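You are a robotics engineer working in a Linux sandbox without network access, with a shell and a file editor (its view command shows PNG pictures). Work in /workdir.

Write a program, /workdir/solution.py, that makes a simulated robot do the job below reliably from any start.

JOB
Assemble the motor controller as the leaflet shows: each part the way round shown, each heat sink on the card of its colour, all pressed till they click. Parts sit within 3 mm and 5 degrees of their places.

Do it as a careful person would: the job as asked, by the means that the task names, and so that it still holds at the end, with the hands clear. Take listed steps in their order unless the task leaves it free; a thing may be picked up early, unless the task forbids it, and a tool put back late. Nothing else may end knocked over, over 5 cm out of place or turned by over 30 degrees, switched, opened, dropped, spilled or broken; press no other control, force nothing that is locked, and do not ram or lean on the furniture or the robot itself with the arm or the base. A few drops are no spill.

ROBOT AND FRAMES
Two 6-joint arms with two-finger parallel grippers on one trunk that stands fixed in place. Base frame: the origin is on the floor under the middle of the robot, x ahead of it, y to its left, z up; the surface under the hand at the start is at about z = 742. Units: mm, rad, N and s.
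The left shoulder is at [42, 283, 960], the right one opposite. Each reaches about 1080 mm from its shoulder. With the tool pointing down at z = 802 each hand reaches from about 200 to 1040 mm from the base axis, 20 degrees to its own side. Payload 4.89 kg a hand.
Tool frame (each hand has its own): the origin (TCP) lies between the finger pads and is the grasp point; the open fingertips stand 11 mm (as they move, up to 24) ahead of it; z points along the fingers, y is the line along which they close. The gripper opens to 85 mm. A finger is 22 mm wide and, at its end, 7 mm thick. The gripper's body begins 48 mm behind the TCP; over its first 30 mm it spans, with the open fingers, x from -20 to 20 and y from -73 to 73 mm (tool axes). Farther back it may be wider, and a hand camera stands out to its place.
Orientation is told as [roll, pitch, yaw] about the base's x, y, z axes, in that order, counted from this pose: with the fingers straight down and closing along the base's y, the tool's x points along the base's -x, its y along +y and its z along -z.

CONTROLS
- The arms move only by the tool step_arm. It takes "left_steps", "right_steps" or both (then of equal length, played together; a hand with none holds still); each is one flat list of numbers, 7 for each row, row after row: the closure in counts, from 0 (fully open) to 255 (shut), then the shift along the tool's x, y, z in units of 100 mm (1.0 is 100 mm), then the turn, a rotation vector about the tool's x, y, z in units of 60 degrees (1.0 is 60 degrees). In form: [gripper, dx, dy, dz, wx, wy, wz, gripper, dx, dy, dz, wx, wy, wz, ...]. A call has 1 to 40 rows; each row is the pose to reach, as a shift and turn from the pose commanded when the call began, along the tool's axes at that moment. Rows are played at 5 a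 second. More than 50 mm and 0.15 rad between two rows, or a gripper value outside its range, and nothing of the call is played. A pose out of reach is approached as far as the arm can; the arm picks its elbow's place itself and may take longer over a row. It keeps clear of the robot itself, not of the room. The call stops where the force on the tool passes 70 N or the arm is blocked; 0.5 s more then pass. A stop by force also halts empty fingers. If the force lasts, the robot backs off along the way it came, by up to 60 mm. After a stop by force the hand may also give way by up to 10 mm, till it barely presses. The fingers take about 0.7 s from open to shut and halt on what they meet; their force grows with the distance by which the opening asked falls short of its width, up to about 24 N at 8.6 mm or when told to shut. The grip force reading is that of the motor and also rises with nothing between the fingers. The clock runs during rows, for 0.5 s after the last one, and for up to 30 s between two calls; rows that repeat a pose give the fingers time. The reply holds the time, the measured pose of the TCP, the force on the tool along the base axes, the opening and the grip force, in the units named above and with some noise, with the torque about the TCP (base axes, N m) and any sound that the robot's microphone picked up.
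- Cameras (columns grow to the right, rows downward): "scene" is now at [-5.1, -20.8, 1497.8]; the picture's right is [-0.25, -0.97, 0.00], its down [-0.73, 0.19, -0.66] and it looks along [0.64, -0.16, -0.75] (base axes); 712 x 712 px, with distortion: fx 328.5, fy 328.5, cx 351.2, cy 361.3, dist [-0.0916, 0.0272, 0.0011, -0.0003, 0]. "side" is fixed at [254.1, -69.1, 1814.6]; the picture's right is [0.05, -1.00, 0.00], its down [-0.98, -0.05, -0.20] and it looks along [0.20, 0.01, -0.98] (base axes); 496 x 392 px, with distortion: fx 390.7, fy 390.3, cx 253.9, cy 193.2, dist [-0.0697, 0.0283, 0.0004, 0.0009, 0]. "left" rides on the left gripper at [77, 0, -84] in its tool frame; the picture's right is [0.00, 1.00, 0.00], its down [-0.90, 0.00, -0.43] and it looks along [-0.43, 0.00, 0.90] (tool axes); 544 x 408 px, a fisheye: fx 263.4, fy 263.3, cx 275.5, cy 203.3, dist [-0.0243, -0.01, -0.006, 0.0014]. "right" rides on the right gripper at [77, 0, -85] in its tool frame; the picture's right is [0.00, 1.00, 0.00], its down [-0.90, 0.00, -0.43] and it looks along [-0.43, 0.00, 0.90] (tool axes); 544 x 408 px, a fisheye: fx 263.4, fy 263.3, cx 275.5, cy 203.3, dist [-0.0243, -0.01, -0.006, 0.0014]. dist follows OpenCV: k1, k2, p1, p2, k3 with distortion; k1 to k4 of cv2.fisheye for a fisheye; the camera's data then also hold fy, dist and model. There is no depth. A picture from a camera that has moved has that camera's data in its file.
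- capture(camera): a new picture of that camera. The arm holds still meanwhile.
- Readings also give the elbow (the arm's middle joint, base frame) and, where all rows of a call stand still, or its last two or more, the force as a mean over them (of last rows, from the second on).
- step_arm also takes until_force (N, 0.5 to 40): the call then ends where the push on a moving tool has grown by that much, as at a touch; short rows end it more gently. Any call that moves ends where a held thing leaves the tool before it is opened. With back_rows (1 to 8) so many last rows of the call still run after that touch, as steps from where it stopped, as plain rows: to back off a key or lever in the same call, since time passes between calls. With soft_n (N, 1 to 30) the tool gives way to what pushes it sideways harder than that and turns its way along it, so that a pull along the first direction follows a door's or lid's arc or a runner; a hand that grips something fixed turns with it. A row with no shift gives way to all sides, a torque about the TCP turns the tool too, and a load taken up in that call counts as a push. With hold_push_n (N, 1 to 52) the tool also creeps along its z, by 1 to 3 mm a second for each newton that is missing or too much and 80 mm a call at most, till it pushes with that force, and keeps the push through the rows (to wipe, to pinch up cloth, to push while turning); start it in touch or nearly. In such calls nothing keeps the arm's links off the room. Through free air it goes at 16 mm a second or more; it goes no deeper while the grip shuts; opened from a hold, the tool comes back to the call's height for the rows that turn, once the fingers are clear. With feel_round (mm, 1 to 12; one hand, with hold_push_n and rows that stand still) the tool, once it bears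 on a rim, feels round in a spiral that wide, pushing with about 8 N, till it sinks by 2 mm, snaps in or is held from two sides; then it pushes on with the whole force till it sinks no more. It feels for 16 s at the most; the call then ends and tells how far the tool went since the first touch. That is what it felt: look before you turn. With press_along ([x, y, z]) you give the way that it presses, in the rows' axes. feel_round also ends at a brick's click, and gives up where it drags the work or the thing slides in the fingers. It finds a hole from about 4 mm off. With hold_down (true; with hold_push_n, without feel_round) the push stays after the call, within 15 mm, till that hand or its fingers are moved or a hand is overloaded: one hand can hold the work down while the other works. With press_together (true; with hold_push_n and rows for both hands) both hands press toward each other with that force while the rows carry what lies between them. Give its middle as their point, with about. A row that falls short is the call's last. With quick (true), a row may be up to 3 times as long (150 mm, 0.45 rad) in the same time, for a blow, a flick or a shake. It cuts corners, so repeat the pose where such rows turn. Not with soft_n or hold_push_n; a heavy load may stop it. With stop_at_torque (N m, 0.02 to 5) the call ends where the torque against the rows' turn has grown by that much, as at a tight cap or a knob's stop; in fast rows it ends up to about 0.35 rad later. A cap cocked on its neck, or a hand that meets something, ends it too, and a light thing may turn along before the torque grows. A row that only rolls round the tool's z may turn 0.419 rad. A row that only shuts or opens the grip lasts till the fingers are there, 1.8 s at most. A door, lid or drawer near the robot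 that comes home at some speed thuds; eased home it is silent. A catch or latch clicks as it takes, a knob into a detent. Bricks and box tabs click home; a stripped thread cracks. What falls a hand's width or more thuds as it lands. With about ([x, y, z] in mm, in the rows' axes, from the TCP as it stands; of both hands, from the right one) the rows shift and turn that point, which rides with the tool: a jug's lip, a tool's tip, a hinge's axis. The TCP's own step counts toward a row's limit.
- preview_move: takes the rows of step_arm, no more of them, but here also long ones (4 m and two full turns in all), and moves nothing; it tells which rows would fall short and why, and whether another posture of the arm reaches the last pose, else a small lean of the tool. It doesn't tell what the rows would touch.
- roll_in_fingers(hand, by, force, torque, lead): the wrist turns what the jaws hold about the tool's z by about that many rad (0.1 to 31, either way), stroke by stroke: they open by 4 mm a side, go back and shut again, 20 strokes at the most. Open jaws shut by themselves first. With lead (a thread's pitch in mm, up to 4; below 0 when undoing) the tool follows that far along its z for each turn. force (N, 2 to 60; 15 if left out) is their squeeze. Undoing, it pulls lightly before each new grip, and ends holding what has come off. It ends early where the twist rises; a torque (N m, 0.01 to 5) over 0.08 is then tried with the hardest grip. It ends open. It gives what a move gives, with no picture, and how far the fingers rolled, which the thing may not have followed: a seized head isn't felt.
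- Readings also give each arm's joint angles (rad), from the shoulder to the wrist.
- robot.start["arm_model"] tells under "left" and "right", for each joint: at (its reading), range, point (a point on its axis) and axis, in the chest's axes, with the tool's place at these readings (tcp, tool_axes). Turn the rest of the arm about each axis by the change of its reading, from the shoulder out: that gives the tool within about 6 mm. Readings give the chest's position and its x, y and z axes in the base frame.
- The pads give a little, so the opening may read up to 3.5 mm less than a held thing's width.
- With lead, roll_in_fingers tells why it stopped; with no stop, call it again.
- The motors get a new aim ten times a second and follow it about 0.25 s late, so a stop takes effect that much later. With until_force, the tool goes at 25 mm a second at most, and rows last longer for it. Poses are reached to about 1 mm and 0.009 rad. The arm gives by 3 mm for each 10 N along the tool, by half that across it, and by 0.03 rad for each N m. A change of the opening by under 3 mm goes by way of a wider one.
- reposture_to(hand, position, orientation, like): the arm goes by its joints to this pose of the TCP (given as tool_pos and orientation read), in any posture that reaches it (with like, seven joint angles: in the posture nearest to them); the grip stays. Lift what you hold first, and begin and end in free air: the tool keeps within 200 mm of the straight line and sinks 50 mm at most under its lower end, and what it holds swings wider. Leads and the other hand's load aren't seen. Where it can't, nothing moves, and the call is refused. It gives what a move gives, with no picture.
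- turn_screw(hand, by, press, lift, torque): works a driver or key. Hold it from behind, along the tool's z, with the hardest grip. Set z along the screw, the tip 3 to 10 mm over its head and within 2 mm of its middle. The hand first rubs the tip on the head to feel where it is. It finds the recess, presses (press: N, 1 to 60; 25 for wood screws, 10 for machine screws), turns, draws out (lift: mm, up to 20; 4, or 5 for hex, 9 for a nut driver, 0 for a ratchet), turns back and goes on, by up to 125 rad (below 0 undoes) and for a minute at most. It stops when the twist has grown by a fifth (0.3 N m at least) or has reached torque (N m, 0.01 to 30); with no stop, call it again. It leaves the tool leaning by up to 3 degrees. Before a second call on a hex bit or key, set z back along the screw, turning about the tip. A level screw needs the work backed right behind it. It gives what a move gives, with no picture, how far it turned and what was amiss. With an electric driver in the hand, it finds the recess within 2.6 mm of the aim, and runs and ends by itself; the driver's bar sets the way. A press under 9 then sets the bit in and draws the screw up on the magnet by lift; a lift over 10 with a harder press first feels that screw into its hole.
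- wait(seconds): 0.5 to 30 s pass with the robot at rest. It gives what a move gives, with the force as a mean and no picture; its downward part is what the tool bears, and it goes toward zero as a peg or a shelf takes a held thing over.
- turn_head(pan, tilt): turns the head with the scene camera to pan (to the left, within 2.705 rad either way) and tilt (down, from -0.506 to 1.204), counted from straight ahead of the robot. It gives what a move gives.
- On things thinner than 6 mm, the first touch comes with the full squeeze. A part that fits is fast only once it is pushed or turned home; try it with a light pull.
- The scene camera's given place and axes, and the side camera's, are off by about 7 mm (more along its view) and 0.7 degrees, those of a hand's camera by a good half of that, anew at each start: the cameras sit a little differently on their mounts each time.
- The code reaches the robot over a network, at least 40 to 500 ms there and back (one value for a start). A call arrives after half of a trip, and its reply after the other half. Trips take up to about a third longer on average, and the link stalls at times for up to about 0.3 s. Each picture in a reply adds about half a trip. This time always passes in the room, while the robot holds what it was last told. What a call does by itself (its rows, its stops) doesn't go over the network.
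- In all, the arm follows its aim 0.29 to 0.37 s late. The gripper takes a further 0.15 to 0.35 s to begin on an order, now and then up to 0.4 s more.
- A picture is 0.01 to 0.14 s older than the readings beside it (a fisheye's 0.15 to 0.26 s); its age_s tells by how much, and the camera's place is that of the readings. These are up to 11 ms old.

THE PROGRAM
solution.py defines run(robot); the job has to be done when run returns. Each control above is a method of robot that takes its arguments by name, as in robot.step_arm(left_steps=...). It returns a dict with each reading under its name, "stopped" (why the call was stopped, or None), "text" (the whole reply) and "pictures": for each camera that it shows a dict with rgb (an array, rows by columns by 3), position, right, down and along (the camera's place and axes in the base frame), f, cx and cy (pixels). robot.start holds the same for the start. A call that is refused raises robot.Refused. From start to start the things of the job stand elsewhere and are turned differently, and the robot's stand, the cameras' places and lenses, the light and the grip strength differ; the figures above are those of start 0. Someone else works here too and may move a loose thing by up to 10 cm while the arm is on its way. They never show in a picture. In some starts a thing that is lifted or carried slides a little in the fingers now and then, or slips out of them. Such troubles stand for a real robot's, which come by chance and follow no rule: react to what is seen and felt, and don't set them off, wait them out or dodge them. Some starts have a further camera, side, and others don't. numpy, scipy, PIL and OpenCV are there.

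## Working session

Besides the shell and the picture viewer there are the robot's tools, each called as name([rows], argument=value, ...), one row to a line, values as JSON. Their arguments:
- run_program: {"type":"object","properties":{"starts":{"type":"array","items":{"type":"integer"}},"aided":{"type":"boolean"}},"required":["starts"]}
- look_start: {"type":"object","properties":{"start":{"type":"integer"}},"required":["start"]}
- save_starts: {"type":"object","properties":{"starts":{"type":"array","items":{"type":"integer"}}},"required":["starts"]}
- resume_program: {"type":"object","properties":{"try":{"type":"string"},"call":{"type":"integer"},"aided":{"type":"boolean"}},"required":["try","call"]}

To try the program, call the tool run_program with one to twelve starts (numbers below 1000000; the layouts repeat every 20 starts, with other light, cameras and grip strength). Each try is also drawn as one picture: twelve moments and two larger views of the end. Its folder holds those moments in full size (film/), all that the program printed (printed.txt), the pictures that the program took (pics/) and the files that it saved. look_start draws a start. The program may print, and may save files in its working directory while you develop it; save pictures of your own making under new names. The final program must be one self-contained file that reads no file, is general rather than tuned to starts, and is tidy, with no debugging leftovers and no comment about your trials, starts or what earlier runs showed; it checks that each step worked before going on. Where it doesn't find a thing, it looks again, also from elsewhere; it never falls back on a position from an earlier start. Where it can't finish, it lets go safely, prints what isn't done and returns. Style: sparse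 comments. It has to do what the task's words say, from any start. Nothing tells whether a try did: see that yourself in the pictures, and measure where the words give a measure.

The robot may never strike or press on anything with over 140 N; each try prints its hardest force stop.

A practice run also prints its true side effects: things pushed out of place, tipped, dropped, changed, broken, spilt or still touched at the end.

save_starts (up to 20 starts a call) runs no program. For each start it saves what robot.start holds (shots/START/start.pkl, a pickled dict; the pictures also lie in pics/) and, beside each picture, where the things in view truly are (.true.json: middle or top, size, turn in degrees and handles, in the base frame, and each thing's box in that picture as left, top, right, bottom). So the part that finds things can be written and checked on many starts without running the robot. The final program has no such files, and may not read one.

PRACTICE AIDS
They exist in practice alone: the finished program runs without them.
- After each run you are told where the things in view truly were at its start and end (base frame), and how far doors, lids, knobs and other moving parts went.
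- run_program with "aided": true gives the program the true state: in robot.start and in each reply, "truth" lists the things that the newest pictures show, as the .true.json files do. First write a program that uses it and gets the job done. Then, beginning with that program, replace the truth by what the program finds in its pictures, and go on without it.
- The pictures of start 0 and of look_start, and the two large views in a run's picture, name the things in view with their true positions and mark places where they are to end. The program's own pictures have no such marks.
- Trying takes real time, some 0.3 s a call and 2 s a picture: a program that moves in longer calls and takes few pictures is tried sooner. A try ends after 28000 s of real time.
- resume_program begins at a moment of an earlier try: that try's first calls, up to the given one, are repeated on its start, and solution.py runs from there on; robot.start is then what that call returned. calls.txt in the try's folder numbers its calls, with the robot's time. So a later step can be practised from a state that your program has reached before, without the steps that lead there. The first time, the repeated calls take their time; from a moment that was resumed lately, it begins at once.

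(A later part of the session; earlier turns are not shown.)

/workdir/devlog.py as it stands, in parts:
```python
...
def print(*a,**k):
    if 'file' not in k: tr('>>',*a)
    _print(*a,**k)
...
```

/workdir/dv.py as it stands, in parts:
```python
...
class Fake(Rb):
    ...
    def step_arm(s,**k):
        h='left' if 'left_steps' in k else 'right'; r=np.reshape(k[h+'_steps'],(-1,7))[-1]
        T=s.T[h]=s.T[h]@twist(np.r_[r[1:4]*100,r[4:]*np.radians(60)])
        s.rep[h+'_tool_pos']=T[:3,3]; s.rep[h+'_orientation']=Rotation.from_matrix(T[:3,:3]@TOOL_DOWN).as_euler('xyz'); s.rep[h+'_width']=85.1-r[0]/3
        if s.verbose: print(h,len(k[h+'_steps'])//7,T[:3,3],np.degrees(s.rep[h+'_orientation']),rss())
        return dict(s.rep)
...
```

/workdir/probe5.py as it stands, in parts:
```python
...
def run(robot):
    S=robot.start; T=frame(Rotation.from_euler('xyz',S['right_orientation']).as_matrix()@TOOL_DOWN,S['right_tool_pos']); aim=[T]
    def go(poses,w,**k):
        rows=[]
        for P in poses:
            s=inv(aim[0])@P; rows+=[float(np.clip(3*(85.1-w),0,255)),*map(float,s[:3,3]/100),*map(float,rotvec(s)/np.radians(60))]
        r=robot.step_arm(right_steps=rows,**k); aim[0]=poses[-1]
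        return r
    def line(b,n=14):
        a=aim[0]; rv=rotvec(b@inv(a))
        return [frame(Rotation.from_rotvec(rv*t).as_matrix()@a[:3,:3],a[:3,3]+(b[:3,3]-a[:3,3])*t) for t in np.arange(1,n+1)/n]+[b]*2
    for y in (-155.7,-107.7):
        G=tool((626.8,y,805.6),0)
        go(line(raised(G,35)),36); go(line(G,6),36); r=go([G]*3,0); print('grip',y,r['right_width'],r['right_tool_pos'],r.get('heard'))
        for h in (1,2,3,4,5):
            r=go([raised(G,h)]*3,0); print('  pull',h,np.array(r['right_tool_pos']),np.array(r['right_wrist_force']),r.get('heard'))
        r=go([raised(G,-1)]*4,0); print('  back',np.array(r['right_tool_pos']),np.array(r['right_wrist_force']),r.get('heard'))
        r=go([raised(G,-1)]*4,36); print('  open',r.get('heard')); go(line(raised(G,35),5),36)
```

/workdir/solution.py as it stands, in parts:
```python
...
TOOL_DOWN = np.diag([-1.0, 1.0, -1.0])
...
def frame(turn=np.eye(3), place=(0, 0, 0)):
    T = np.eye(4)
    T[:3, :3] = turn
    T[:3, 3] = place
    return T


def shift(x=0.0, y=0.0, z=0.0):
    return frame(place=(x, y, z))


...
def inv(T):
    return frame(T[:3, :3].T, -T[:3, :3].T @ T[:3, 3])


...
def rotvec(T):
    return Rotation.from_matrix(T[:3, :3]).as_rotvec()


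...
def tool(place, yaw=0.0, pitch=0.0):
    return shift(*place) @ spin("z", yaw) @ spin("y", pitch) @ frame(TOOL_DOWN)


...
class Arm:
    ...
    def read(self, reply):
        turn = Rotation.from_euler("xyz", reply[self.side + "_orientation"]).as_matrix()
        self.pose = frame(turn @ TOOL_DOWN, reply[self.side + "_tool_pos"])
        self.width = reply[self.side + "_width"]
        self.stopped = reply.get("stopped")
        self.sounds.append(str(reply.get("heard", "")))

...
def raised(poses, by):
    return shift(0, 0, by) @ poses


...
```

resume_program(try="runs/018_start12", call=202, aided=true)

```text
start 12: the program ran to its end; ended at 471 s after 22 calls; force stops 0; side effects: none; picture: runs/026_start12/film.png
truly, at the start (base frame, mm): red driver card middle [757.0, -111.0, 750.0], turned 127.0 degrees; red heat sink middle [686.0, 30.0, 750.0], turned 146.0 degrees; purple driver card middle [672.0, 146.0, 750.0], turned -104.0 degrees; purple heat sink middle [463.0, -127.0, 750.0], turned 0.0 degrees; blue driver card middle [491.0, 70.0, 750.0], turned -21.0 degrees; blue heat sink middle [565.0, 44.0, 750.0], turned 10.0 degrees; green terminal block middle [586.0, -400.0, 752.0], turned -48.0 degrees; green terminal block middle [546.0, -447.0, 752.0], turned -60.0 degrees; green terminal block middle [558.0, -298.0, 752.0], turned 53.0 degrees; orange terminal block middle [613.0, -340.0, 752.0], turned 132.0 degrees; black relay middle [695.0, -403.0, 756.0], turned 164.0 degrees; black relay middle [651.0, -356.0, 756.0], turned 94.0 degrees; black relay middle [440.0, -310.0, 756.0], turned 74.0 degrees; red blade fuse middle [516.0, -190.0, 744.0], turned -110.0 degrees; yellow blade fuse middle [777.0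, -214.0, 744.0], turned 44.0 degrees; processor module middle [724.0, -270.0, 749.0], turned -143.0 degrees
truly, at the end (base frame, mm): red driver card middle [627.0, -60.0, 772.0], turned -90.0 degrees; red heat sink middle [627.0, -60.0, 784.0], turned 90.0 degrees; purple driver card middle [627.0, -108.0, 773.0], turned -90.0 degrees; purple heat sink middle [627.0, -108.0, 784.0], turned -90.0 degrees; blue driver card middle [627.0, -156.0, 772.0], turned -90.0 degrees; blue heat sink middle [627.0, -156.0, 784.0], turned 90.0 degrees; green terminal block middle [673.0, -108.0, 775.0], turned -90.0 degrees; green terminal block middle [673.0, -156.0, 775.0], turned -90.0 degrees; green terminal block middle [673.0, -60.0, 775.0], turned 90.0 degrees; orange terminal block middle [673.0, -226.0, 775.0], turned 90.0 degrees; black relay middle [695.0, -403.0, 756.0], turned 164.0 degrees; black relay middle [651.0, -356.0, 756.0], turned 94.0 degrees; black relay middle [440.0, -310.0, 756.0], turned 74.0 degrees; red blade fuse middle [516.0, -190.0, 744.0], turned -110.0 degrees; yellow blade fuse middle [777.0, -214.0, 744.0], turned 44.0 degrees; processor module middle [724.0, -270.0, 749.0], turned -143.0 degrees
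grip -155.7 30.1 [627.2, -156.0, 805.7] None
  pull 1 [ 627.2 -155.9  805.7] [-0.2 -0.3 -2.5] None
  pull 2 [ 627.4 -155.7  807.3] [ 0.   0.9 -0.4] pop
  pull 3 [ 627.4 -155.7  808.4] [ 0.7 -1.3 -0.7] None
  pull 4 [ 627.6 -155.8  809.3] [-1.  -0.1  1.2] None
  pull 5 [ 627.5 -155.9  810.3] [-0.6 -1.1  0.2] None
  back [ 627.4 -155.9  805.9] [-1.2 -0.4  3.6] snap
  open None
grip -107.7 30.0 [626.9, -107.8, 805.6] None
  pull 1 [ 626.9 -107.9  806.8] [0.  0.9 1.5] None
  pull 2 [ 626.9 -107.9  807.6] [-0.3  0.6 -0.6] None
  pull 3 [ 626.8 -107.9  808.7] [0.  0.4 0.1] None
  pull 4 [ 626.9 -107.9  809.9] [ 0.5  0.3 -0.1] None
  pull 5 [ 626.9 -107.9  810.8] [ 0.3 -0.3  0.2] None
  back [ 626.8 -107.7  805.9] [0.3 1.  2.4] snap
  open None
```

```bash
cd /workdir && sed -i 's/for y in (-155.7,-107.7):/for y in (-107.7,-59.7):/; s/        return r$/        if r.get("heard"): print("     HEARD",r["heard"],np.array(r["right_tool_pos"]),r["right_width"])\n        return r/; s/for h in (1,2,3,4,5):/for h in (0.5,1,1.5,2,3,4):/' probe5.py && cat src/[a-y]_*.py probe5.py > solution.py; grep -A14 "== purple heat" runs/018_start12/trace.txt | cut -c1-170
```

```text
 349 #160 ===== purple heat sink (-42, 12, 10.5) cpu 95 334
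 349 #160 plan [ 462.4 -126.1  750.1] fit 1.00 e 0.85 d 227 up 1.00 yaw -1 right direct sc 1.83 w 30 lean 0/0 tip [-0.  -0.   6.5]
 353 #162 pic 23 approach right  
 353 #162 plan [ 462.5 -126.5  750.1] fit 0.80 e 0.59 d 193 up 1.00 yaw -1 right direct sc 1.86 w 30 lean 0/0 tip [-0.  -0.   6.5]
 364 #167   reach [ 462.5 -126.5  808. ] err [-0.9 -0.2 -0.1] [ 0.1  0.2 -0.1]
 366 #168    unti=5 [ 462.2 -126.   772. ] F [ 1.3 -0.3 -0.1] w 43.0   
 368 #169   picked w 29.9
 374 #173 pic 24 insert right  
 374 #173   grip moved [ 0.1  0.3 -0.3] [-0.   0.5 -0.1] q 0.49
 376 #174   reach [ 627.7 -107.4  809.8] err [0.3 0.4 0. ] [ 0.1  0.3 -0.2]
 378 #175    unti=4 [ 627.2 -107.7  805.3] F [ 0.3 -0.4  0.3] w 29.9 snap touch 
 380 #176    hold=14 [ 627.6 -107.5  804.2] F [-3.9 -1.3 13.1] w 29.9   
 383 #178   board q 0.58
 383 #178 ===== blue heat sink (6, 12, 10.5) cpu 100 334
 383 #178 plan [565.6  42.7 750.1] fit 0.97 e 0.50 d 357 up 1.00 yaw 15 right direct sc 1.84 w 30 lean 0/0 tip [0.  0.  6.5]
```

resume_program(try="runs/018_start12", call=202)

```text
start 12: the program ran to its end; ended at 474 s after 24 calls; force stops 0; side effects: none; picture: runs/027_start12/film.png
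truly, at the start (base frame, mm): red driver card middle [757.0, -111.0, 750.0], turned 127.0 degrees; red heat sink middle [686.0, 30.0, 750.0], turned 146.0 degrees; purple driver card middle [672.0, 146.0, 750.0], turned -104.0 degrees; purple heat sink middle [463.0, -127.0, 750.0], turned 0.0 degrees; blue driver card middle [491.0, 70.0, 750.0], turned -21.0 degrees; blue heat sink middle [565.0, 44.0, 750.0], turned 10.0 degrees; green terminal block middle [586.0, -400.0, 752.0], turned -48.0 degrees; green terminal block middle [546.0, -447.0, 752.0], turned -60.0 degrees; green terminal block middle [558.0, -298.0, 752.0], turned 53.0 degrees; orange terminal block middle [613.0, -340.0, 752.0], turned 132.0 degrees; black relay middle [695.0, -403.0, 756.0], turned 164.0 degrees; black relay middle [651.0, -356.0, 756.0], turned 94.0 degrees; black relay middle [440.0, -310.0, 756.0], turned 74.0 degrees; red blade fuse middle [516.0, -190.0, 744.0], turned -110.0 degrees; yellow blade fuse middle [777.0, -214.0, 744.0], turned 44.0 degrees; processor module middle [724.0, -270.0, 749.0], turned -143.0 degrees
truly, at the end (base frame, mm): red driver card middle [627.0, -60.0, 773.0], turned -90.0 degrees; red heat sink middle [627.0, -60.0, 784.0], turned 90.0 degrees; purple driver card middle [627.0, -108.0, 772.0], turned -90.0 degrees; purple heat sink middle [627.0, -108.0, 784.0], turned -90.0 degrees; blue driver card middle [627.0, -156.0, 772.0], turned -90.0 degrees; blue heat sink middle [627.0, -156.0, 784.0], turned 90.0 degrees; green terminal block middle [673.0, -108.0, 775.0], turned -90.0 degrees; green terminal block middle [673.0, -156.0, 775.0], turned -90.0 degrees; green terminal block middle [673.0, -60.0, 775.0], turned 90.0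 degrees; orange terminal block middle [673.0, -226.0, 775.0], turned 90.0 degrees; black relay middle [695.0, -403.0, 756.0], turned 164.0 degrees; black relay middle [651.0, -356.0, 756.0], turned 94.0 degrees; black relay middle [440.0, -310.0, 756.0], turned 74.0 degrees; red blade fuse middle [516.0, -190.0, 744.0], turned -110.0 degrees; yellow blade fuse middle [777.0, -214.0, 744.0], turned 44.0 degrees; processor module middle [724.0, -270.0, 749.0], turned -143.0 degrees
grip -107.7 30.1 [626.9, -107.6, 806.0] None
  pull 0.5 [ 626.9 -107.6  806.1] [-0.5 -0.6  0.2] None
  pull 1 [ 626.9 -107.6  806.1] [-0.6  0.3 -0.3] None
  pull 1.5 [ 626.8 -107.6  807.4] [-0.2 -0.7  0.4] None
  pull 2 [ 626.8 -107.6  807.3] [-0.1  0.2  0.7] None
  pull 3 [ 626.8 -107.7  808.3] [0.5 0.  0.2] None
  pull 4 [ 627.1 -107.6  809.4] [-0.3 -0.1 -0.3] None
     HEARD snap [ 627.1 -107.6  806.3] 30.1
  back [ 627.1 -107.6  806.3] [-0.4 -0.2  4.3] snap
  open None
grip -59.7 29.8 [627.4, -59.8, 805.1] None
  pull 0.5 [627.4 -59.7 805.2] [ 0.2  0.2 -2.5] None
     HEARD pop [627.2 -59.7 807.3] 29.8
  pull 1 [627.2 -59.7 807.3] [-0.4 -1.1  0.2] pop
  pull 1.5 [627.2 -59.6 807.3] [ 0.2 -0.5  0.1] None
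  pull 2 [627.2 -59.7 807.3] [ 0.1  0.1 -0.8] None
  pull 3 [627.4 -59.7 808.6] [-0.8 -0.4  0.9] None
  pull 4 [627.4 -59.6 809.5] [-0.1  0.1 -0.7] None
     HEARD snap [627.3 -59.8 805.5] 29.8
  back [627.3 -59.8 805.5] [-0.6 -1.4  1.9] snap
  open None
```

```bash
cd /workdir && for r in runs/018_* runs/020_* runs/022_*; do echo -n "$(basename $r):$(grep -o 'snap' $r/trace.txt | wc -l)-$(grep -o ' pop' $r/trace.txt | wc -l) "; done; echo; cat runs/*/trace.txt | grep -o " w [0-9.]* [a-z][a-z, (0-9)]*" | sed 's/ w [0-9.]* //; s/it sank.*//; s/touch//' | sort | uniq -c | sort -rn | head -12
cat > probe6.py <<'EOF'

np.set_printoptions(precision=1,suppress=True)
def run(robot):
    S=robot.start; rd=lambda S: frame(Rotation.from_euler('xyz',S['right_orientation']).as_matrix()@TOOL_DOWN,S['right_tool_pos']); aim=[rd(S)]; H=[]
    def go(poses,w,**k):
        rows=[]
        for P,ww in zip(poses,np.broadcast_to(w,len(poses))):
            s=inv(aim[0])@P; rows+=[float(np.clip(3*(85.1-ww),0,255)),*map(float,s[:3,3]/100),*map(float,rotvec(s)/np.radians(60))]
        r=robot.step_arm(right_steps=rows,**k); aim[0]=rd(r) if k else poses[-1]
        if r.get('heard'): H.append(r['heard'])
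        return r
    def line(b,n=5):
        a=aim[0]; rv=rotvec(b@inv(a))
        return [frame(Rotation.from_rotvec(rv*t).as_matrix()@a[:3,:3],a[:3,3]+(b[:3,3]-a[:3,3])*t) for t in np.arange(1,n+1)/n]+[b]*2
    def press(y):
        G=tool((626.8,y,815.8),0); go(line(raised(G,20)),0); H.clear(); go(line(raised(G,-3)),0); go(line(raised(G,20)),0); return list(H)
    def fix():
        go(line(raised(aim[0],35)),34); out=press(-107.7),press(-155.7)
        G=tool((626.8,-155.7,805.4),0); go(line(raised(G,35)),36); H.clear(); go(line(G),36); return out,list(H)
    for name in ('same','same','push','two','push+two','wide'):
        res=[]
        for i in range(10):
            if name!='same' or i or res: go([aim[0]]*3,0); r=go([aim[0]]*6,0,hold_push_n=14)
            H.clear(); P=raised(aim[0],-1.5*('push' in name))
            if 'two' in name: go([P]*2,26)
            r=go([P]*3,36.6 if name=='wide' else 33.6); res.append(r['right_width'])
            if H: res.append((list(H),fix()))
            elif 'push' in name: go([raised(aim[0],1.5)]*2,33.6)
        print(name,res)
EOF
cat src/[a-y]_*.py probe6.py > solution.py
```

```text
018_start11:19-0 018_start12:20-2 018_start14:19-0 018_start15:12-0 018_start16:19-1 018_start4:19-0 018_start6:20-1 018_start9:19-0 020_start15:19-0 020_start16:19-0 020_start17:15-0 020_start18:19-0 020_start20:20-1 020_start22:13-0 020_start30:19-0 020_start33:19-1 022_start10:19-0 022_start17:19-0 022_start22:19-0 022_start35:0-0 022_start41:19-0 022_start43:20-1 
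   1342 lean 0
    387 snap 
    331 snap  
    127 lean 62
     80 lean 8
     62 lean 2
     43 lean 15
     35 lean 7
     29 lean 3
     28 lean 23
     27 lean 0 tilt 0 at 
     17 pop  
```

resume_program(try="runs/018_start12", call=193)

```text
start 12: the program ran to its end; ended at 1285 s after 425 calls; force stops 0; side effects: none; picture: runs/028_start12/film.png
truly, at the start (base frame, mm): red driver card middle [757.0, -111.0, 750.0], turned 127.0 degrees; red heat sink middle [686.0, 30.0, 750.0], turned 146.0 degrees; purple driver card middle [672.0, 146.0, 750.0], turned -104.0 degrees; purple heat sink middle [463.0, -127.0, 750.0], turned 0.0 degrees; blue driver card middle [491.0, 70.0, 750.0], turned -21.0 degrees; blue heat sink middle [565.0, 44.0, 750.0], turned 10.0 degrees; green terminal block middle [586.0, -400.0, 752.0], turned -48.0 degrees; green terminal block middle [546.0, -447.0, 752.0], turned -60.0 degrees; green terminal block middle [558.0, -298.0, 752.0], turned 53.0 degrees; orange terminal block middle [613.0, -340.0, 752.0], turned 132.0 degrees; black relay middle [695.0, -403.0, 756.0], turned 164.0 degrees; black relay middle [651.0, -356.0, 756.0], turned 94.0 degrees; black relay middle [440.0, -310.0, 756.0], turned 74.0 degrees; red blade fuse middle [516.0, -190.0, 744.0], turned -110.0 degrees; yellow blade fuse middle [777.0, -214.0, 744.0], turned 44.0 degrees; processor module middle [724.0, -270.0, 749.0], turned -143.0 degrees
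truly, at the end (base frame, mm): red driver card middle [627.0, -60.0, 772.0], turned -90.0 degrees; red heat sink middle [627.0, -60.0, 784.0], turned 90.0 degrees; purple driver card middle [627.0, -107.0, 772.0], turned -90.0 degrees; purple heat sink middle [627.0, -107.0, 784.0], turned -89.0 degrees; blue driver card middle [627.0, -156.0, 772.0], turned -90.0 degrees; blue heat sink middle [627.0, -156.0, 784.0], turned 90.0 degrees; green terminal block middle [673.0, -108.0, 775.0], turned -90.0 degrees; green terminal block middle [673.0, -156.0, 775.0], turned -90.0 degrees; green terminal block middle [673.0, -60.0, 775.0], turned 90.0 degrees; orange terminal block middle [673.0, -226.0, 775.0], turned 90.0 degrees; black relay middle [695.0, -403.0, 756.0], turned 164.0 degrees; black relay middle [651.0, -356.0, 756.0], turned 94.0 degrees; black relay middle [440.0, -310.0, 756.0], turned 74.0 degrees; red blade fuse middle [516.0, -190.0, 744.0], turned -110.0 degrees; yellow blade fuse middle [777.0, -214.0, 744.0], turned 44.0 degrees; processor module middle [724.0, -270.0, 749.0], turned -143.0 degrees
same [33.8, (['pop'], ((['snap'], []), [])), 33.5, 33.3, 33.1, 34.0, 33.5, 33.7, 33.5, (['pop'], (([], ['snap']), [])), 33.5, (['pop, pop'], ((['snap'], ['snap']), [])), 33.4, (['pop'], ((['snap'], []), []))]
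same [33.1, 33.5, (['pop'], ((['snap'], []), [])), 33.1, (['pop, pop'], ((['snap'], ['snap']), [])), 33.4, 32.9, 33.3, (['pop'], ((['snap'], []), [])), 33.4, 33.2, (['pop'], (([], ['snap']), [])), 33.5, 33.2, (['pop'], ((['snap'], []), []))]
push [34.1, (['snap'], (([], []), [])), 34.2, 33.5, (['pop'], ((['snap'], []), [])), 35.7, 33.9, 33.6, 34.5, 33.4, 34.9, 34.8]
two [34.2, (['pop'], ((['snap'], ['snap']), [])), 33.2, 33.2, 33.3, 33.2, (['pop'], ((['snap'], []), [])), 33.3, 33.5, (['pop'], ((['snap'], []), [])), 34.4, (['pop'], ((['snap'], ['snap']), [])), 33.4, (['pop'], (([], ['snap']), [])), 33.2, (['pop'], ((['snap'], []), []))]
push+two [33.2, 33.3, 34.1, (['pop'], ((['snap'], []), [])), 33.0, (['pop'], ((['snap'], []), [])), 33.2, (['pop'], ((['snap'], []), [])), 33.1, 34.1, (['pop'], ((['snap'], []), [])), 33.5, 33.8, (['pop'], ((['snap'], []), [])), 33.1]
wide [37.0, 35.8, (['pop'], ((['snap'], ['snap']), [])), 35.8, 36.0, 36.1, 35.7, (['pop'], ((['snap'], []), [])), 36.2, 36.1, 36.0, 35.7]
```

```bash
cd /workdir && python3 - <<'EOF'
s=open('probe6.py').read()
s=s[:s.index('    def fix():')]+'''    def fix(G,w):
        go(line(raised(aim[0],35)),w); go(line(tool((626.8,-155.7,840),0),14),0); out=press(-59.7),press(-107.7),press(-155.7)
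        go(line(raised(G,35),14),w+2); H.clear(); go(line(G),w+2); return out,list(H)
    go([aim[0]]*3,33.6)
    G=tool((626.8,-155.7,805.4),0); print(fix(G,33.6))
    for w in (39,42,45,48):
        H.clear(); r=go([G]*3,w); print('open',w,r['right_width'],np.array(r['right_wrist_force']),H)
    for name,yaw,z,w in (('narrow',90,806.4,23.8),('shallow',0,810.4,33.6),('deep nopress',0,805.4,33.6)):
        G=tool((626.8,-155.7,z),yaw); res=[fix(G,w)]
        for i in range(12):
            H.clear(); go([aim[0]]*3,0)
            if 'nopress' not in name: r=go([aim[0]]*6,0,hold_push_n=14)
            if H: res.append(('before',list(H)))
            H.clear(); r=go([aim[0]]*3,w); res.append(r['right_width'])
            if H: res.append((list(H),fix(G,w)))
        print(name,res)
'''
open('probe7.py','w').write(s)
EOF
cat src/[a-y]_*.py probe7.py > solution.py
```

```text
(no output)
```

resume_program(try="runs/018_start12", call=193)

```text
start 12: the program ran to its end; ended at 730 s after 153 calls; force stops 0; side effects: none; picture: runs/029_start12/film.png
truly, at the start (base frame, mm): red driver card middle [757.0, -111.0, 750.0], turned 127.0 degrees; red heat sink middle [686.0, 30.0, 750.0], turned 146.0 degrees; purple driver card middle [672.0, 146.0, 750.0], turned -104.0 degrees; purple heat sink middle [463.0, -127.0, 750.0], turned 0.0 degrees; blue driver card middle [491.0, 70.0, 750.0], turned -21.0 degrees; blue heat sink middle [565.0, 44.0, 750.0], turned 10.0 degrees; green terminal block middle [586.0, -400.0, 752.0], turned -48.0 degrees; green terminal block middle [546.0, -447.0, 752.0], turned -60.0 degrees; green terminal block middle [558.0, -298.0, 752.0], turned 53.0 degrees; orange terminal block middle [613.0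, -340.0, 752.0], turned 132.0 degrees; black relay middle [695.0, -403.0, 756.0], turned 164.0 degrees; black relay middle [651.0, -356.0, 756.0], turned 94.0 degrees; black relay middle [440.0, -310.0, 756.0], turned 74.0 degrees; red blade fuse middle [516.0, -190.0, 744.0], turned -110.0 degrees; yellow blade fuse middle [777.0, -214.0, 744.0], turned 44.0 degrees; processor module middle [724.0, -270.0, 749.0], turned -143.0 degrees
truly, at the end (base frame, mm): red driver card middle [627.0, -60.0, 772.0], turned -90.0 degrees; red heat sink middle [627.0, -60.0, 784.0], turned 90.0 degrees; purple driver card middle [627.0, -108.0, 772.0], turned -90.0 degrees; purple heat sink middle [627.0, -102.0, 784.0], turned -90.0 degrees; blue driver card middle [627.0, -156.0, 773.0], turned -91.0 degrees; blue heat sink middle [641.0, -153.0, 787.0], turned -178.0 degrees; green terminal block middle [673.0, -108.0, 775.0], turned -90.0 degrees; green terminal block middle [673.0, -156.0, 775.0], turned -90.0 degrees; green terminal block middle [673.0, -60.0, 775.0], turned 90.0 degrees; orange terminal block middle [673.0, -226.0, 775.0], turned 90.0 degrees; black relay middle [695.0, -403.0, 756.0], turned 164.0 degrees; black relay middle [651.0, -356.0, 756.0], turned 94.0 degrees; black relay middle [440.0, -310.0, 756.0], turned 74.0 degrees; red blade fuse middle [516.0, -190.0, 744.0], turned -110.0 degrees; yellow blade fuse middle [777.0, -214.0, 744.0], turned 44.0 degrees; processor module middle [724.0, -270.0, 749.0], turned -143.0 degrees
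(([], ['snap'], []), [])
open 39 39.0 [-0.1 -1.3 -0.4] []
open 42 41.5 [-0.4  0.2  0.3] ['pop']
open 45 44.8 [-0.5  0.4  0.3] []
open 48 47.7 [ 0.1 -0.7  0.2] []
narrow [((['pop'], [], []), []), 29.7, 29.7, 29.7, 29.7, 29.7, 29.7, 29.7, 29.7, 29.7, 29.7, 29.7, 29.7]
shallow [((['snap'], [], []), []), 33.8, 34.2, 34.0, 33.6, 34.0, 34.1, 34.2, 34.0, 34.2, 33.9, 33.7, 33.9]
deep nopress [(([], [], []), []), 33.3, 34.1, 33.5, 34.2, 34.0, 34.2, 33.8, 34.0, 34.0, 33.8, 33.9, 33.9]
```

```bash
cd /workdir && python3 - <<'EOF'
s=open('probe7.py').read()
s=s.replace('''    for w in (39,42,45,48):
        H.clear(); r=go([G]*3,w); print('open',w,r['right_width'],np.array(r['right_wrist_force']),H)
''','')
s=s.replace("(('narrow',90,806.4,23.8),('shallow',0,810.4,33.6),('deep nopress',0,805.4,33.6))","(('narrow',90,806.4,23.8),('shallow',0,810.4,33.6),('deep nopress',0,805.4,33.6),('light',0,805.4,33.6),('ramp',0,805.4,33.6))")
s=s.replace("H.clear(); go([aim[0]]*3,0)\n","H.clear(); go([aim[0]]*3,26.5 if name=='light' else 0)\n")
s=s.replace("r=go([aim[0]]*6,0,hold_push_n=14)\n            if H: res.append(('before'","r=go([aim[0]]*6,26.5 if name=='light' else 0,hold_push_n=14)\n            if H: res.append(('before'")
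s=s.replace("H.clear(); r=go([aim[0]]*3,w); res.append","H.clear(); r=go([aim[0]]*3,w) if name!='ramp' else go([raised(aim[0],-.1*j) for j in range(12)],np.linspace(20,w,12)); res.append")
open('probe7.py','w').write(s)
EOF
cat src/[a-y]_*.py probe7.py > solution.py
```

```text
(no output)
```

resume_program(try="runs/018_start12", call=193)

```text
start 12: the program ran to its end; ended at 1268 s after 364 calls; force stops 0; side effects: mc card2 is still touched; picture: runs/030_start12/film.png
truly, at the start (base frame, mm): red driver card middle [757.0, -111.0, 750.0], turned 127.0 degrees; red heat sink middle [686.0, 30.0, 750.0], turned 146.0 degrees; purple driver card middle [672.0, 146.0, 750.0], turned -104.0 degrees; purple heat sink middle [463.0, -127.0, 750.0], turned 0.0 degrees; blue driver card middle [491.0, 70.0, 750.0], turned -21.0 degrees; blue heat sink middle [565.0, 44.0, 750.0], turned 10.0 degrees; green terminal block middle [586.0, -400.0, 752.0], turned -48.0 degrees; green terminal block middle [546.0, -447.0, 752.0], turned -60.0 degrees; green terminal block middle [558.0, -298.0, 752.0], turned 53.0 degrees; orange terminal block middle [613.0, -340.0, 752.0], turned 132.0 degrees; black relay middle [695.0, -403.0, 756.0], turned 164.0 degrees; black relay middle [651.0, -356.0, 756.0], turned 94.0 degrees; black relay middle [440.0, -310.0, 756.0], turned 74.0 degrees; red blade fuse middle [516.0, -190.0, 744.0], turned -110.0 degrees; yellow blade fuse middle [777.0, -214.0, 744.0], turned 44.0 degrees; processor module middle [724.0, -270.0, 749.0], turned -143.0 degrees
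truly, at the end (base frame, mm): red driver card middle [627.0, -60.0, 772.0], turned -90.0 degrees; red heat sink middle [627.0, -60.0, 784.0], turned 90.0 degrees; purple driver card middle [627.0, -107.0, 772.0], turned -90.0 degrees; purple heat sink middle [627.0, -103.0, 784.0], turned -90.0 degrees; blue driver card middle [627.0, -156.0, 772.0], turned -90.0 degrees; blue heat sink middle [658.0, -125.0, 782.0], turned 113.0 degrees; green terminal block middle [673.0, -108.0, 775.0], turned -90.0 degrees; green terminal block middle [673.0, -156.0, 776.0], turned -90.0 degrees; green terminal block middle [673.0, -60.0, 775.0], turned 90.0 degrees; orange terminal block middle [673.0, -226.0, 775.0], turned 90.0 degrees; black relay middle [695.0, -403.0, 756.0], turned 164.0 degrees; black relay middle [651.0, -356.0, 756.0], turned 94.0 degrees; black relay middle [440.0, -310.0, 756.0], turned 74.0 degrees; red blade fuse middle [516.0, -190.0, 744.0], turned -110.0 degrees; yellow blade fuse middle [777.0, -214.0, 744.0], turned 44.0 degrees; processor module middle [724.0, -270.0, 749.0], turned -143.0 degrees
(([], ['snap'], []), [])
narrow [(([], [], []), []), 29.7, 29.7, 29.7, 29.7, 29.7, 29.7, 29.7, 29.7, 29.7, 29.7, 29.7, 29.7]
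shallow [(([], [], []), []), 33.5, 33.8, 33.3, 33.5, 33.5, 33.6, 33.4, 33.4, 33.6, 33.6, 33.5, 33.5]
deep nopress [(([], [], ['pop']), []), 33.3, 33.2, 32.8, 33.6, 33.6, 33.7, 33.6, 33.1, 33.4, 33.6, 33.6, 33.5]
light [(([], [], []), []), 32.9, 33.2, 33.1, (['pop'], (([], ['snap'], []), [])), 33.2, 33.3, 33.0, 33.2, (['pop'], (([], ['snap'], []), [])), 33.1, 33.3, 33.1, 33.2, (['pop'], (([], ['snap'], []), [])), 33.1]
ramp [(([], [], []), []), 33.9, 33.9, (['pop'], (([], ['snap'], []), [])), 33.9, 34.4, (['pop'], (([], ['snap'], []), [])), 49.0, (['pop'], (([], ['snap'], []), [])), 33.9, (['pop'], (([], ['snap'], []), [])), 33.9, 33.9, (['pop'], (([], ['snap'], []), [])), 34.0, 33.6, (['pop'], (([], [], []), [])), 32.2, 30.1]
```

```bash
cd /workdir && sed -i 's/go(line(raised(aim\[0\],35)),w); go(line(tool/go(line(raised(aim[0],35)),W[0]); W[0]=w; go(line(tool/; s/aim=\[rd(S)\]; H=\[\]/aim=[rd(S)]; H=[]; W=[33.6]/' probe7.py && cat src/[a-y]_*.py probe7.py > solution.py; grep -c "W\[0\]" probe7.py
```

```text
1
```

resume_program(try="runs/018_start12", call=193)

```text
start 12: the program ran to its end; ended at 1133 s after 312 calls; force stops 0; side effects: mc card2 is still touched; picture: runs/031_start12/film.png
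truly, at the start (base frame, mm): red driver card middle [757.0, -111.0, 750.0], turned 127.0 degrees; red heat sink middle [686.0, 30.0, 750.0], turned 146.0 degrees; purple driver card middle [672.0, 146.0, 750.0], turned -104.0 degrees; purple heat sink middle [463.0, -127.0, 750.0], turned 0.0 degrees; blue driver card middle [491.0, 70.0, 750.0], turned -21.0 degrees; blue heat sink middle [565.0, 44.0, 750.0], turned 10.0 degrees; green terminal block middle [586.0, -400.0, 752.0], turned -48.0 degrees; green terminal block middle [546.0, -447.0, 752.0], turned -60.0 degrees; green terminal block middle [558.0, -298.0, 752.0], turned 53.0 degrees; orange terminal block middle [613.0, -340.0, 752.0], turned 132.0 degrees; black relay middle [695.0, -403.0, 756.0], turned 164.0 degrees; black relay middle [651.0, -356.0, 756.0], turned 94.0 degrees; black relay middle [440.0, -310.0, 756.0], turned 74.0 degrees; red blade fuse middle [516.0, -190.0, 744.0], turned -110.0 degrees; yellow blade fuse middle [777.0, -214.0, 744.0], turned 44.0 degrees; processor module middle [724.0, -270.0, 749.0], turned -143.0 degrees
truly, at the end (base frame, mm): red driver card middle [627.0, -60.0, 772.0], turned -90.0 degrees; red heat sink middle [627.0, -60.0, 784.0], turned 90.0 degrees; purple driver card middle [627.0, -107.0, 772.0], turned -90.0 degrees; purple heat sink middle [627.0, -103.0, 784.0], turned -90.0 degrees; blue driver card middle [627.0, -156.0, 772.0], turned -90.0 degrees; blue heat sink middle [627.0, -156.0, 784.0], turned 90.0 degrees; green terminal block middle [673.0, -108.0, 775.0], turned -90.0 degrees; green terminal block middle [673.0, -156.0, 775.0], turned -90.0 degrees; green terminal block middle [673.0, -60.0, 775.0], turned 90.0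 degrees; orange terminal block middle [673.0, -226.0, 775.0], turned 90.0 degrees; black relay middle [695.0, -403.0, 756.0], turned 164.0 degrees; black relay middle [651.0, -356.0, 756.0], turned 94.0 degrees; black relay middle [440.0, -310.0, 756.0], turned 74.0 degrees; red blade fuse middle [516.0, -190.0, 744.0], turned -110.0 degrees; yellow blade fuse middle [777.0, -214.0, 744.0], turned 44.0 degrees; processor module middle [724.0, -270.0, 749.0], turned -143.0 degrees
(([], ['snap'], []), [])
narrow [(([], [], []), []), 23.7, 23.6, 23.8, 23.5, 23.8, 23.4, 23.7, 23.5, 23.5, 23.7, 23.5, 23.7]
shallow [(([], [], []), []), 34.2, (['pop'], (([], ['snap'], []), [])), 34.0, 33.8, 34.1, 34.2, 33.8, 34.1, 34.1, 34.1, (['pop'], (([], ['snap'], []), [])), 34.1, (['pop'], (([], ['snap'], []), [])), 34.0, 34.2]
deep nopress [(([], [], []), []), 33.0, (['pop'], (([], [], []), [])), 33.2, 33.2, ('before', ['pop']), 34.0, 33.3, 33.3, 33.2, 33.1, 33.4, 32.8, 34.1, 33.4]
light [(([], [], ['snap']), []), 33.1, ('before', ['pop', 'snap']), 33.7, 33.6, (['pop'], (([], [], ['snap']), [])), 33.2, 33.2, 33.3, 33.4, 33.4, 33.2, 33.5, 33.0, 33.4]
ramp [(([], [], []), []), 34.0, 34.0, 35.2, 34.0, 34.8, 37.6, 38.3, 34.6, 34.5, 34.9, 35.3, 34.9]
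```

```bash
cd /workdir && python3 - <<'EOF'
s=open('probe7.py').read()
s=s[:s.index('    go([aim[0]]*3,33.6)')]+'''    go([aim[0]]*3,33.6)
    G=tool((626.8,-155.7,806.4),90); fix(G,23.8)
    for name,w0,w,n in (('1row',0,23.8,1),('2row',0,23.8,2),('wide',0,27,1),('from16',16,23.8,1),('still1',0,23.8,-1),('still3',0,23.8,-3),('small',0,21.8,1),('small2',0,21.8,2)):
        res=[]
        for i in range(9):
            H.clear(); r=go([G]*3,w0); t=r['time']
            r=go([shift(.6,0,0)@G]*n,w) if n>0 else go([G]*-n,w); res.append('%.1f(%.1fs)'%(r['right_width'],r['time']-t)+''.join(H))
        print(name,*res)
'''
open('probe8.py','w').write(s)
EOF
cat src/[a-y]_*.py probe8.py > solution.py
```

```text
(no output)
```

resume_program(try="runs/018_start12", call=193)

```text
start 12: the program ran to its end; ended at 728 s after 158 calls; force stops 0; side effects: mc card2 is still touched; mc sink2 is still touched; picture: runs/032_start12/film.png
truly, at the start (base frame, mm): red driver card middle [757.0, -111.0, 750.0], turned 127.0 degrees; red heat sink middle [686.0, 30.0, 750.0], turned 146.0 degrees; purple driver card middle [672.0, 146.0, 750.0], turned -104.0 degrees; purple heat sink middle [463.0, -127.0, 750.0], turned 0.0 degrees; blue driver card middle [491.0, 70.0, 750.0], turned -21.0 degrees; blue heat sink middle [565.0, 44.0, 750.0], turned 10.0 degrees; green terminal block middle [586.0, -400.0, 752.0], turned -48.0 degrees; green terminal block middle [546.0, -447.0, 752.0], turned -60.0 degrees; green terminal block middle [558.0, -298.0, 752.0], turned 53.0 degrees; orange terminal block middle [613.0, -340.0, 752.0], turned 132.0 degrees; black relay middle [695.0, -403.0, 756.0], turned 164.0 degrees; black relay middle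 [651.0, -356.0, 756.0], turned 94.0 degrees; black relay middle [440.0, -310.0, 756.0], turned 74.0 degrees; red blade fuse middle [516.0, -190.0, 744.0], turned -110.0 degrees; yellow blade fuse middle [777.0, -214.0, 744.0], turned 44.0 degrees; processor module middle [724.0, -270.0, 749.0], turned -143.0 degrees
truly, at the end (base frame, mm): red driver card middle [627.0, -60.0, 772.0], turned -90.0 degrees; red heat sink middle [627.0, -60.0, 784.0], turned 90.0 degrees; purple driver card middle [627.0, -108.0, 772.0], turned -90.0 degrees; purple heat sink middle [627.0, -108.0, 784.0], turned -90.0 degrees; blue driver card middle [627.0, -156.0, 773.0], turned -90.0 degrees; blue heat sink middle [628.0, -156.0, 784.0], turned 90.0 degrees; green terminal block middle [673.0, -108.0, 775.0], turned -90.0 degrees; green terminal block middle [673.0, -156.0, 775.0], turned -90.0 degrees; green terminal block middle [673.0, -60.0, 775.0], turned 90.0 degrees; orange terminal block middle [673.0, -226.0, 775.0], turned 90.0 degrees; black relay middle [695.0, -403.0, 756.0], turned 164.0 degrees; black relay middle [651.0, -356.0, 756.0], turned 94.0 degrees; black relay middle [440.0, -310.0, 756.0], turned 74.0 degrees; red blade fuse middle [516.0, -190.0, 744.0], turned -110.0 degrees; yellow blade fuse middle [777.0, -214.0, 744.0], turned 44.0 degrees; processor module middle [724.0, -270.0, 749.0], turned -143.0 degrees
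1row 24.5(2.4s) 24.0(2.7s)popsnap 24.1(2.2s) 25.0(2.3s) 23.6(2.3s)pop 24.3(2.0s)snap 24.9(2.2s) 24.3(1.8s) 24.0(2.0s)
2row 23.9(2.2s)popsnap 23.8(2.2s) 24.7(2.5s) 24.3(2.4s)pop 24.3(2.7s)snap 24.7(2.0s)popsnap 24.5(2.0s) 24.4(2.0s) 24.6(2.6s)
wide 26.9(1.8s) 26.9(2.4s) 27.4(1.8s)popsnap 27.5(2.2s) 28.0(1.8s)pop 26.9(2.2s)snap 28.0(1.8s)pop 27.1(2.0s)snap 27.9(1.8s)pop
from16 24.9(2.3s)snappop 24.4(2.2s)snap 24.4(2.4s)popsnap 24.7(1.8s)pop 24.1(2.9s)snap 24.7(2.2s)pop 24.4(2.0s)snappop 24.2(2.5s)snap 25.3(1.8s)
still1 23.6(2.0s)pop 23.5(1.4s)snap 23.5(1.4s)pop 23.4(1.9s)snap 23.7(1.4s)pop 23.7(1.4s)snap 23.3(1.3s) 23.7(1.8s) 23.6(1.8s)
still3 23.5(1.8s)pop 23.8(2.2s)snap 23.7(1.8s) 23.6(1.8s)popsnap 23.7(2.0s)pop 23.7(1.7s)snap 23.5(1.8s)pop 23.4(1.8s)snap 23.9(2.1s)popsnap
small 21.7(1.6s)pop 23.3(2.4s)snap 22.9(2.1s)pop 23.3(2.0s)snappop 22.5(2.1s)snap 22.5(2.5s) 23.5(2.5s)popsnap 22.8(2.5s)pop 21.8(2.0s)snap
small2 21.8(2.7s) 22.6(2.2s) 22.6(2.2s) 22.3(2.3s) 21.4(2.7s) 21.9(2.2s) 23.0(2.2s)pop 22.0(2.2s)snap 23.3(2.3s)pop
```

```bash
cd /workdir && python3 - <<'EOF'
s=open('probe7.py').read()
s=s[:s.index('    go([aim[0]]*3,33.6)')]+'''    go([aim[0]]*3,33.6)
    G=tool((626.8,-155.7,810.4),0); fix(G,33.6)
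    for name,w,n,push in (('+3.8 x3',33.6,3,1.2),('+3.8 x1',33.6,1,1.2),('+5.5 x3',35.3,3,1.2),('+8 x3',37.8,3,1.2)):
        res=[]
        for i in range(22):
            H.clear(); go([aim[0]]*3,0); r=go([aim[0]]*4,0,hold_push_n=10); t=r['time']
            if H: res.append(('before',list(H)))
            H.clear(); r=go([raised(aim[0],-push)]*n,w); res.append('%.1f'%(r['time']-t))
            if H: res.append((list(H),''.join(c for c,h in zip('rpb',fix(G,w)[0]) if h)))
            else: go([G]*2,w)
        print(name,*res)
    go([raised(G,40)]*2,w)
'''
open('probe9.py','w').write(s)
EOF
cat src/[a-y]_*.py probe9.py > solution.py
```

```text
(no output)
```

resume_program(try="runs/018_start12", call=193)

```text
start 12: the program ran to its end; ended at 1079 s after 403 calls; force stops 0; side effects: none; picture: runs/033_start12/film.png
truly, at the start (base frame, mm): red driver card middle [757.0, -111.0, 750.0], turned 127.0 degrees; red heat sink middle [686.0, 30.0, 750.0], turned 146.0 degrees; purple driver card middle [672.0, 146.0, 750.0], turned -104.0 degrees; purple heat sink middle [463.0, -127.0, 750.0], turned 0.0 degrees; blue driver card middle [491.0, 70.0, 750.0], turned -21.0 degrees; blue heat sink middle [565.0, 44.0, 750.0], turned 10.0 degrees; green terminal block middle [586.0, -400.0, 752.0], turned -48.0 degrees; green terminal block middle [546.0, -447.0, 752.0], turned -60.0 degrees; green terminal block middle [558.0, -298.0, 752.0], turned 53.0 degrees; orange terminal block middle [613.0, -340.0, 752.0], turned 132.0 degrees; black relay middle [695.0, -403.0, 756.0], turned 164.0 degrees; black relay middle [651.0, -356.0, 756.0], turned 94.0 degrees; black relay middle [440.0, -310.0, 756.0], turned 74.0 degrees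; red blade fuse middle [516.0, -190.0, 744.0], turned -110.0 degrees; yellow blade fuse middle [777.0, -214.0, 744.0], turned 44.0 degrees; processor module middle [724.0, -270.0, 749.0], turned -143.0 degrees
truly, at the end (base frame, mm): red driver card middle [627.0, -60.0, 772.0], turned -90.0 degrees; red heat sink middle [627.0, -60.0, 784.0], turned 90.0 degrees; purple driver card middle [627.0, -108.0, 772.0], turned -90.0 degrees; purple heat sink middle [627.0, -104.0, 784.0], turned -89.0 degrees; blue driver card middle [627.0, -156.0, 772.0], turned -90.0 degrees; blue heat sink middle [627.0, -156.0, 784.0], turned 90.0 degrees; green terminal block middle [673.0, -108.0, 775.0], turned -90.0 degrees; green terminal block middle [673.0, -156.0, 775.0], turned -90.0 degrees; green terminal block middle [673.0, -60.0, 775.0], turned 90.0 degrees; orange terminal block middle [673.0, -226.0, 775.0], turned 90.0 degrees; black relay middle [695.0, -403.0, 756.0], turned 164.0 degrees; black relay middle [651.0, -356.0, 756.0], turned 94.0 degrees; black relay middle [440.0, -310.0, 756.0], turned 74.0 degrees; red blade fuse middle [516.0, -190.0, 744.0], turned -110.0 degrees; yellow blade fuse middle [777.0, -214.0, 744.0], turned 44.0 degrees; processor module middle [724.0, -270.0, 749.0], turned -143.0 degrees
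+3.8 x3 1.4 ('before', ['pop', 'snap']) 1.4 1.3 1.4 1.4 1.4 1.4 2.0 (['pop'], 'p') 1.4 1.3 1.4 1.4 2.0 (['pop'], 'p') 2.0 1.4 1.4 1.4 1.3 ('before', ['pop', 'snap']) 1.4 ('before', ['pop', 'snap']) 1.4 1.4 1.4
+3.8 x1 1.6 (['pop'], '') 1.6 1.6 1.6 ('before', ['pop', 'snap']) 1.6 1.6 1.6 1.8 1.7 1.6 1.6 1.7 1.7 1.6 1.6 1.6 1.7 1.6 1.6 1.6 ('before', ['pop', 'snap']) 1.6 1.7
+5.5 x3 1.4 1.4 1.4 1.3 1.4 2.0 2.0 1.4 2.0 1.4 1.4 2.0 2.0 1.4 ('before', ['pop', 'snap']) 1.3 ('before', ['pop', 'snap']) 1.4 1.4 1.4 ('before', ['pop', 'snap']) 1.4 ('before', ['pop', 'snap']) 2.0 ('before', ['pop', 'snap']) 1.3 1.4
+8 x3 1.4 1.4 ('before', ['pop', 'snap']) 1.3 1.4 1.4 ('before', ['pop', 'snap']) 1.4 ('before', ['pop', 'snap']) 1.4 ('before', ['pop', 'snap']) 1.4 2.0 ('before', ['pop', 'snap']) 1.4 1.4 ('before', ['pop', 'snap']) 1.4 1.3 1.4 1.4 ('before', ['pop', 'snap']) 1.3 ('before', ['pop', 'snap']) 1.3 ('before', ['pop', 'snap']) 1.4 1.4 1.4 1.4 1.4
```

```bash
cd /workdir && python3 - <<'EOF'
s=open('probe7.py').read()
s=s[:s.index('    go([aim[0]]*3,33.6)')]+'''    go([aim[0]]*3,33.6)
    G=tool((626.8,-155.7,805.6),90); fix(G,23.8); sg=1
    for n in (1,2,3):
        res=[]
        for i in range(24):
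            H.clear(); r=go([G]*3,0); t=r['time']; sg=-sg
            r=robot.step_arm(right_steps=[3*(85.1-23.8),0,0,0,0,0,0]*n,left_steps=[v for j in range(n) for v in (0,0,0,sg*.1*(j+1),0,0,0)])
            r2=robot.step_arm(left_steps=[0,0,0,0,0,0,0])
            res.append('%.0f>%.0f(%.1f)'%(r['right_width'],r2['right_width'],r['time']-t))
        print(n,*res)
    go([raised(G,40)]*2,23.8)
'''
open('probe9.py','w').write(s)
EOF
cat src/[a-y]_*.py probe9.py > solution.py
```

```text
(no output)
```

resume_program(try="runs/018_start12", call=193)

```text
start 12: the program ran to its end; ended at 763 s after 231 calls; force stops 0; side effects: none; picture: runs/034_start12/film.png
truly, at the start (base frame, mm): red driver card middle [757.0, -111.0, 750.0], turned 127.0 degrees; red heat sink middle [686.0, 30.0, 750.0], turned 146.0 degrees; purple driver card middle [672.0, 146.0, 750.0], turned -104.0 degrees; purple heat sink middle [463.0, -127.0, 750.0], turned 0.0 degrees; blue driver card middle [491.0, 70.0, 750.0], turned -21.0 degrees; blue heat sink middle [565.0, 44.0, 750.0], turned 10.0 degrees; green terminal block middle [586.0, -400.0, 752.0], turned -48.0 degrees; green terminal block middle [546.0, -447.0, 752.0], turned -60.0 degrees; green terminal block middle [558.0, -298.0, 752.0], turned 53.0 degrees; orange terminal block middle [613.0, -340.0, 752.0], turned 132.0 degrees; black relay middle [695.0, -403.0, 756.0], turned 164.0 degrees; black relay middle [651.0, -356.0, 756.0], turned 94.0 degrees; black relay middle [440.0, -310.0, 756.0], turned 74.0 degrees; red blade fuse middle [516.0, -190.0, 744.0], turned -110.0 degrees; yellow blade fuse middle [777.0, -214.0, 744.0], turned 44.0 degrees; processor module middle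 [724.0, -270.0, 749.0], turned -143.0 degrees
truly, at the end (base frame, mm): red driver card middle [627.0, -60.0, 772.0], turned -90.0 degrees; red heat sink middle [627.0, -60.0, 784.0], turned 90.0 degrees; purple driver card middle [627.0, -108.0, 772.0], turned -90.0 degrees; purple heat sink middle [627.0, -108.0, 784.0], turned -90.0 degrees; blue driver card middle [627.0, -156.0, 772.0], turned -90.0 degrees; blue heat sink middle [627.0, -156.0, 784.0], turned 90.0 degrees; green terminal block middle [673.0, -108.0, 775.0], turned -90.0 degrees; green terminal block middle [673.0, -156.0, 775.0], turned -90.0 degrees; green terminal block middle [673.0, -60.0, 775.0], turned 90.0 degrees; orange terminal block middle [673.0, -226.0, 775.0], turned 90.0 degrees; black relay middle [695.0, -403.0, 756.0], turned 164.0 degrees; black relay middle [651.0, -356.0, 756.0], turned 94.0 degrees; black relay middle [440.0, -310.0, 756.0], turned 74.0 degrees; red blade fuse middle [516.0, -190.0, 744.0], turned -110.0 degrees; yellow blade fuse middle [777.0, -214.0, 744.0], turned 44.0 degrees; processor module middle [724.0, -270.0, 749.0], turned -143.0 degrees
1 24>24(2.4) 23>23(1.6) 24>24(1.6) 23>23(1.6) 24>24(1.6) 23>23(1.6) 24>24(1.6) 24>24(1.6) 24>24(1.6) 24>24(1.6) 24>24(1.7) 24>24(1.6) 24>24(1.6) 23>23(1.6) 24>24(1.6) 24>24(1.6) 24>24(1.6) 24>24(1.6) 24>24(1.6) 24>24(1.6) 24>24(1.6) 23>23(1.6) 24>24(1.6) 24>24(1.7)
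2 24>24(1.9) 24>24(1.8) 23>23(1.8) 24>24(1.8) 23>23(1.9) 24>24(1.8) 24>24(1.8) 23>23(1.8) 24>24(1.8) 23>23(1.8) 24>24(1.8) 24>24(1.8) 24>24(1.8) 23>23(1.8) 24>24(1.8) 23>23(1.8) 24>24(1.8) 24>24(1.8) 24>24(1.8) 24>24(1.8) 24>24(1.8) 24>24(1.8) 24>24(1.9) 24>24(1.8)
3 23>23(1.4) 24>24(1.4) 23>23(1.3) 24>24(2.1) 24>24(1.4) 24>24(1.3) 24>24(1.4) 24>24(1.3) 24>24(1.4) 24>24(1.3) 24>24(1.4) 24>24(1.4) 24>24(1.4) 24>24(1.4) 23>23(1.4) 24>24(1.4) 24>24(1.4) 24>24(2.0) 24>24(1.3) 24>24(1.4) 24>24(1.3) 24>24(1.4) 23>23(1.4) 24>24(1.4)
```

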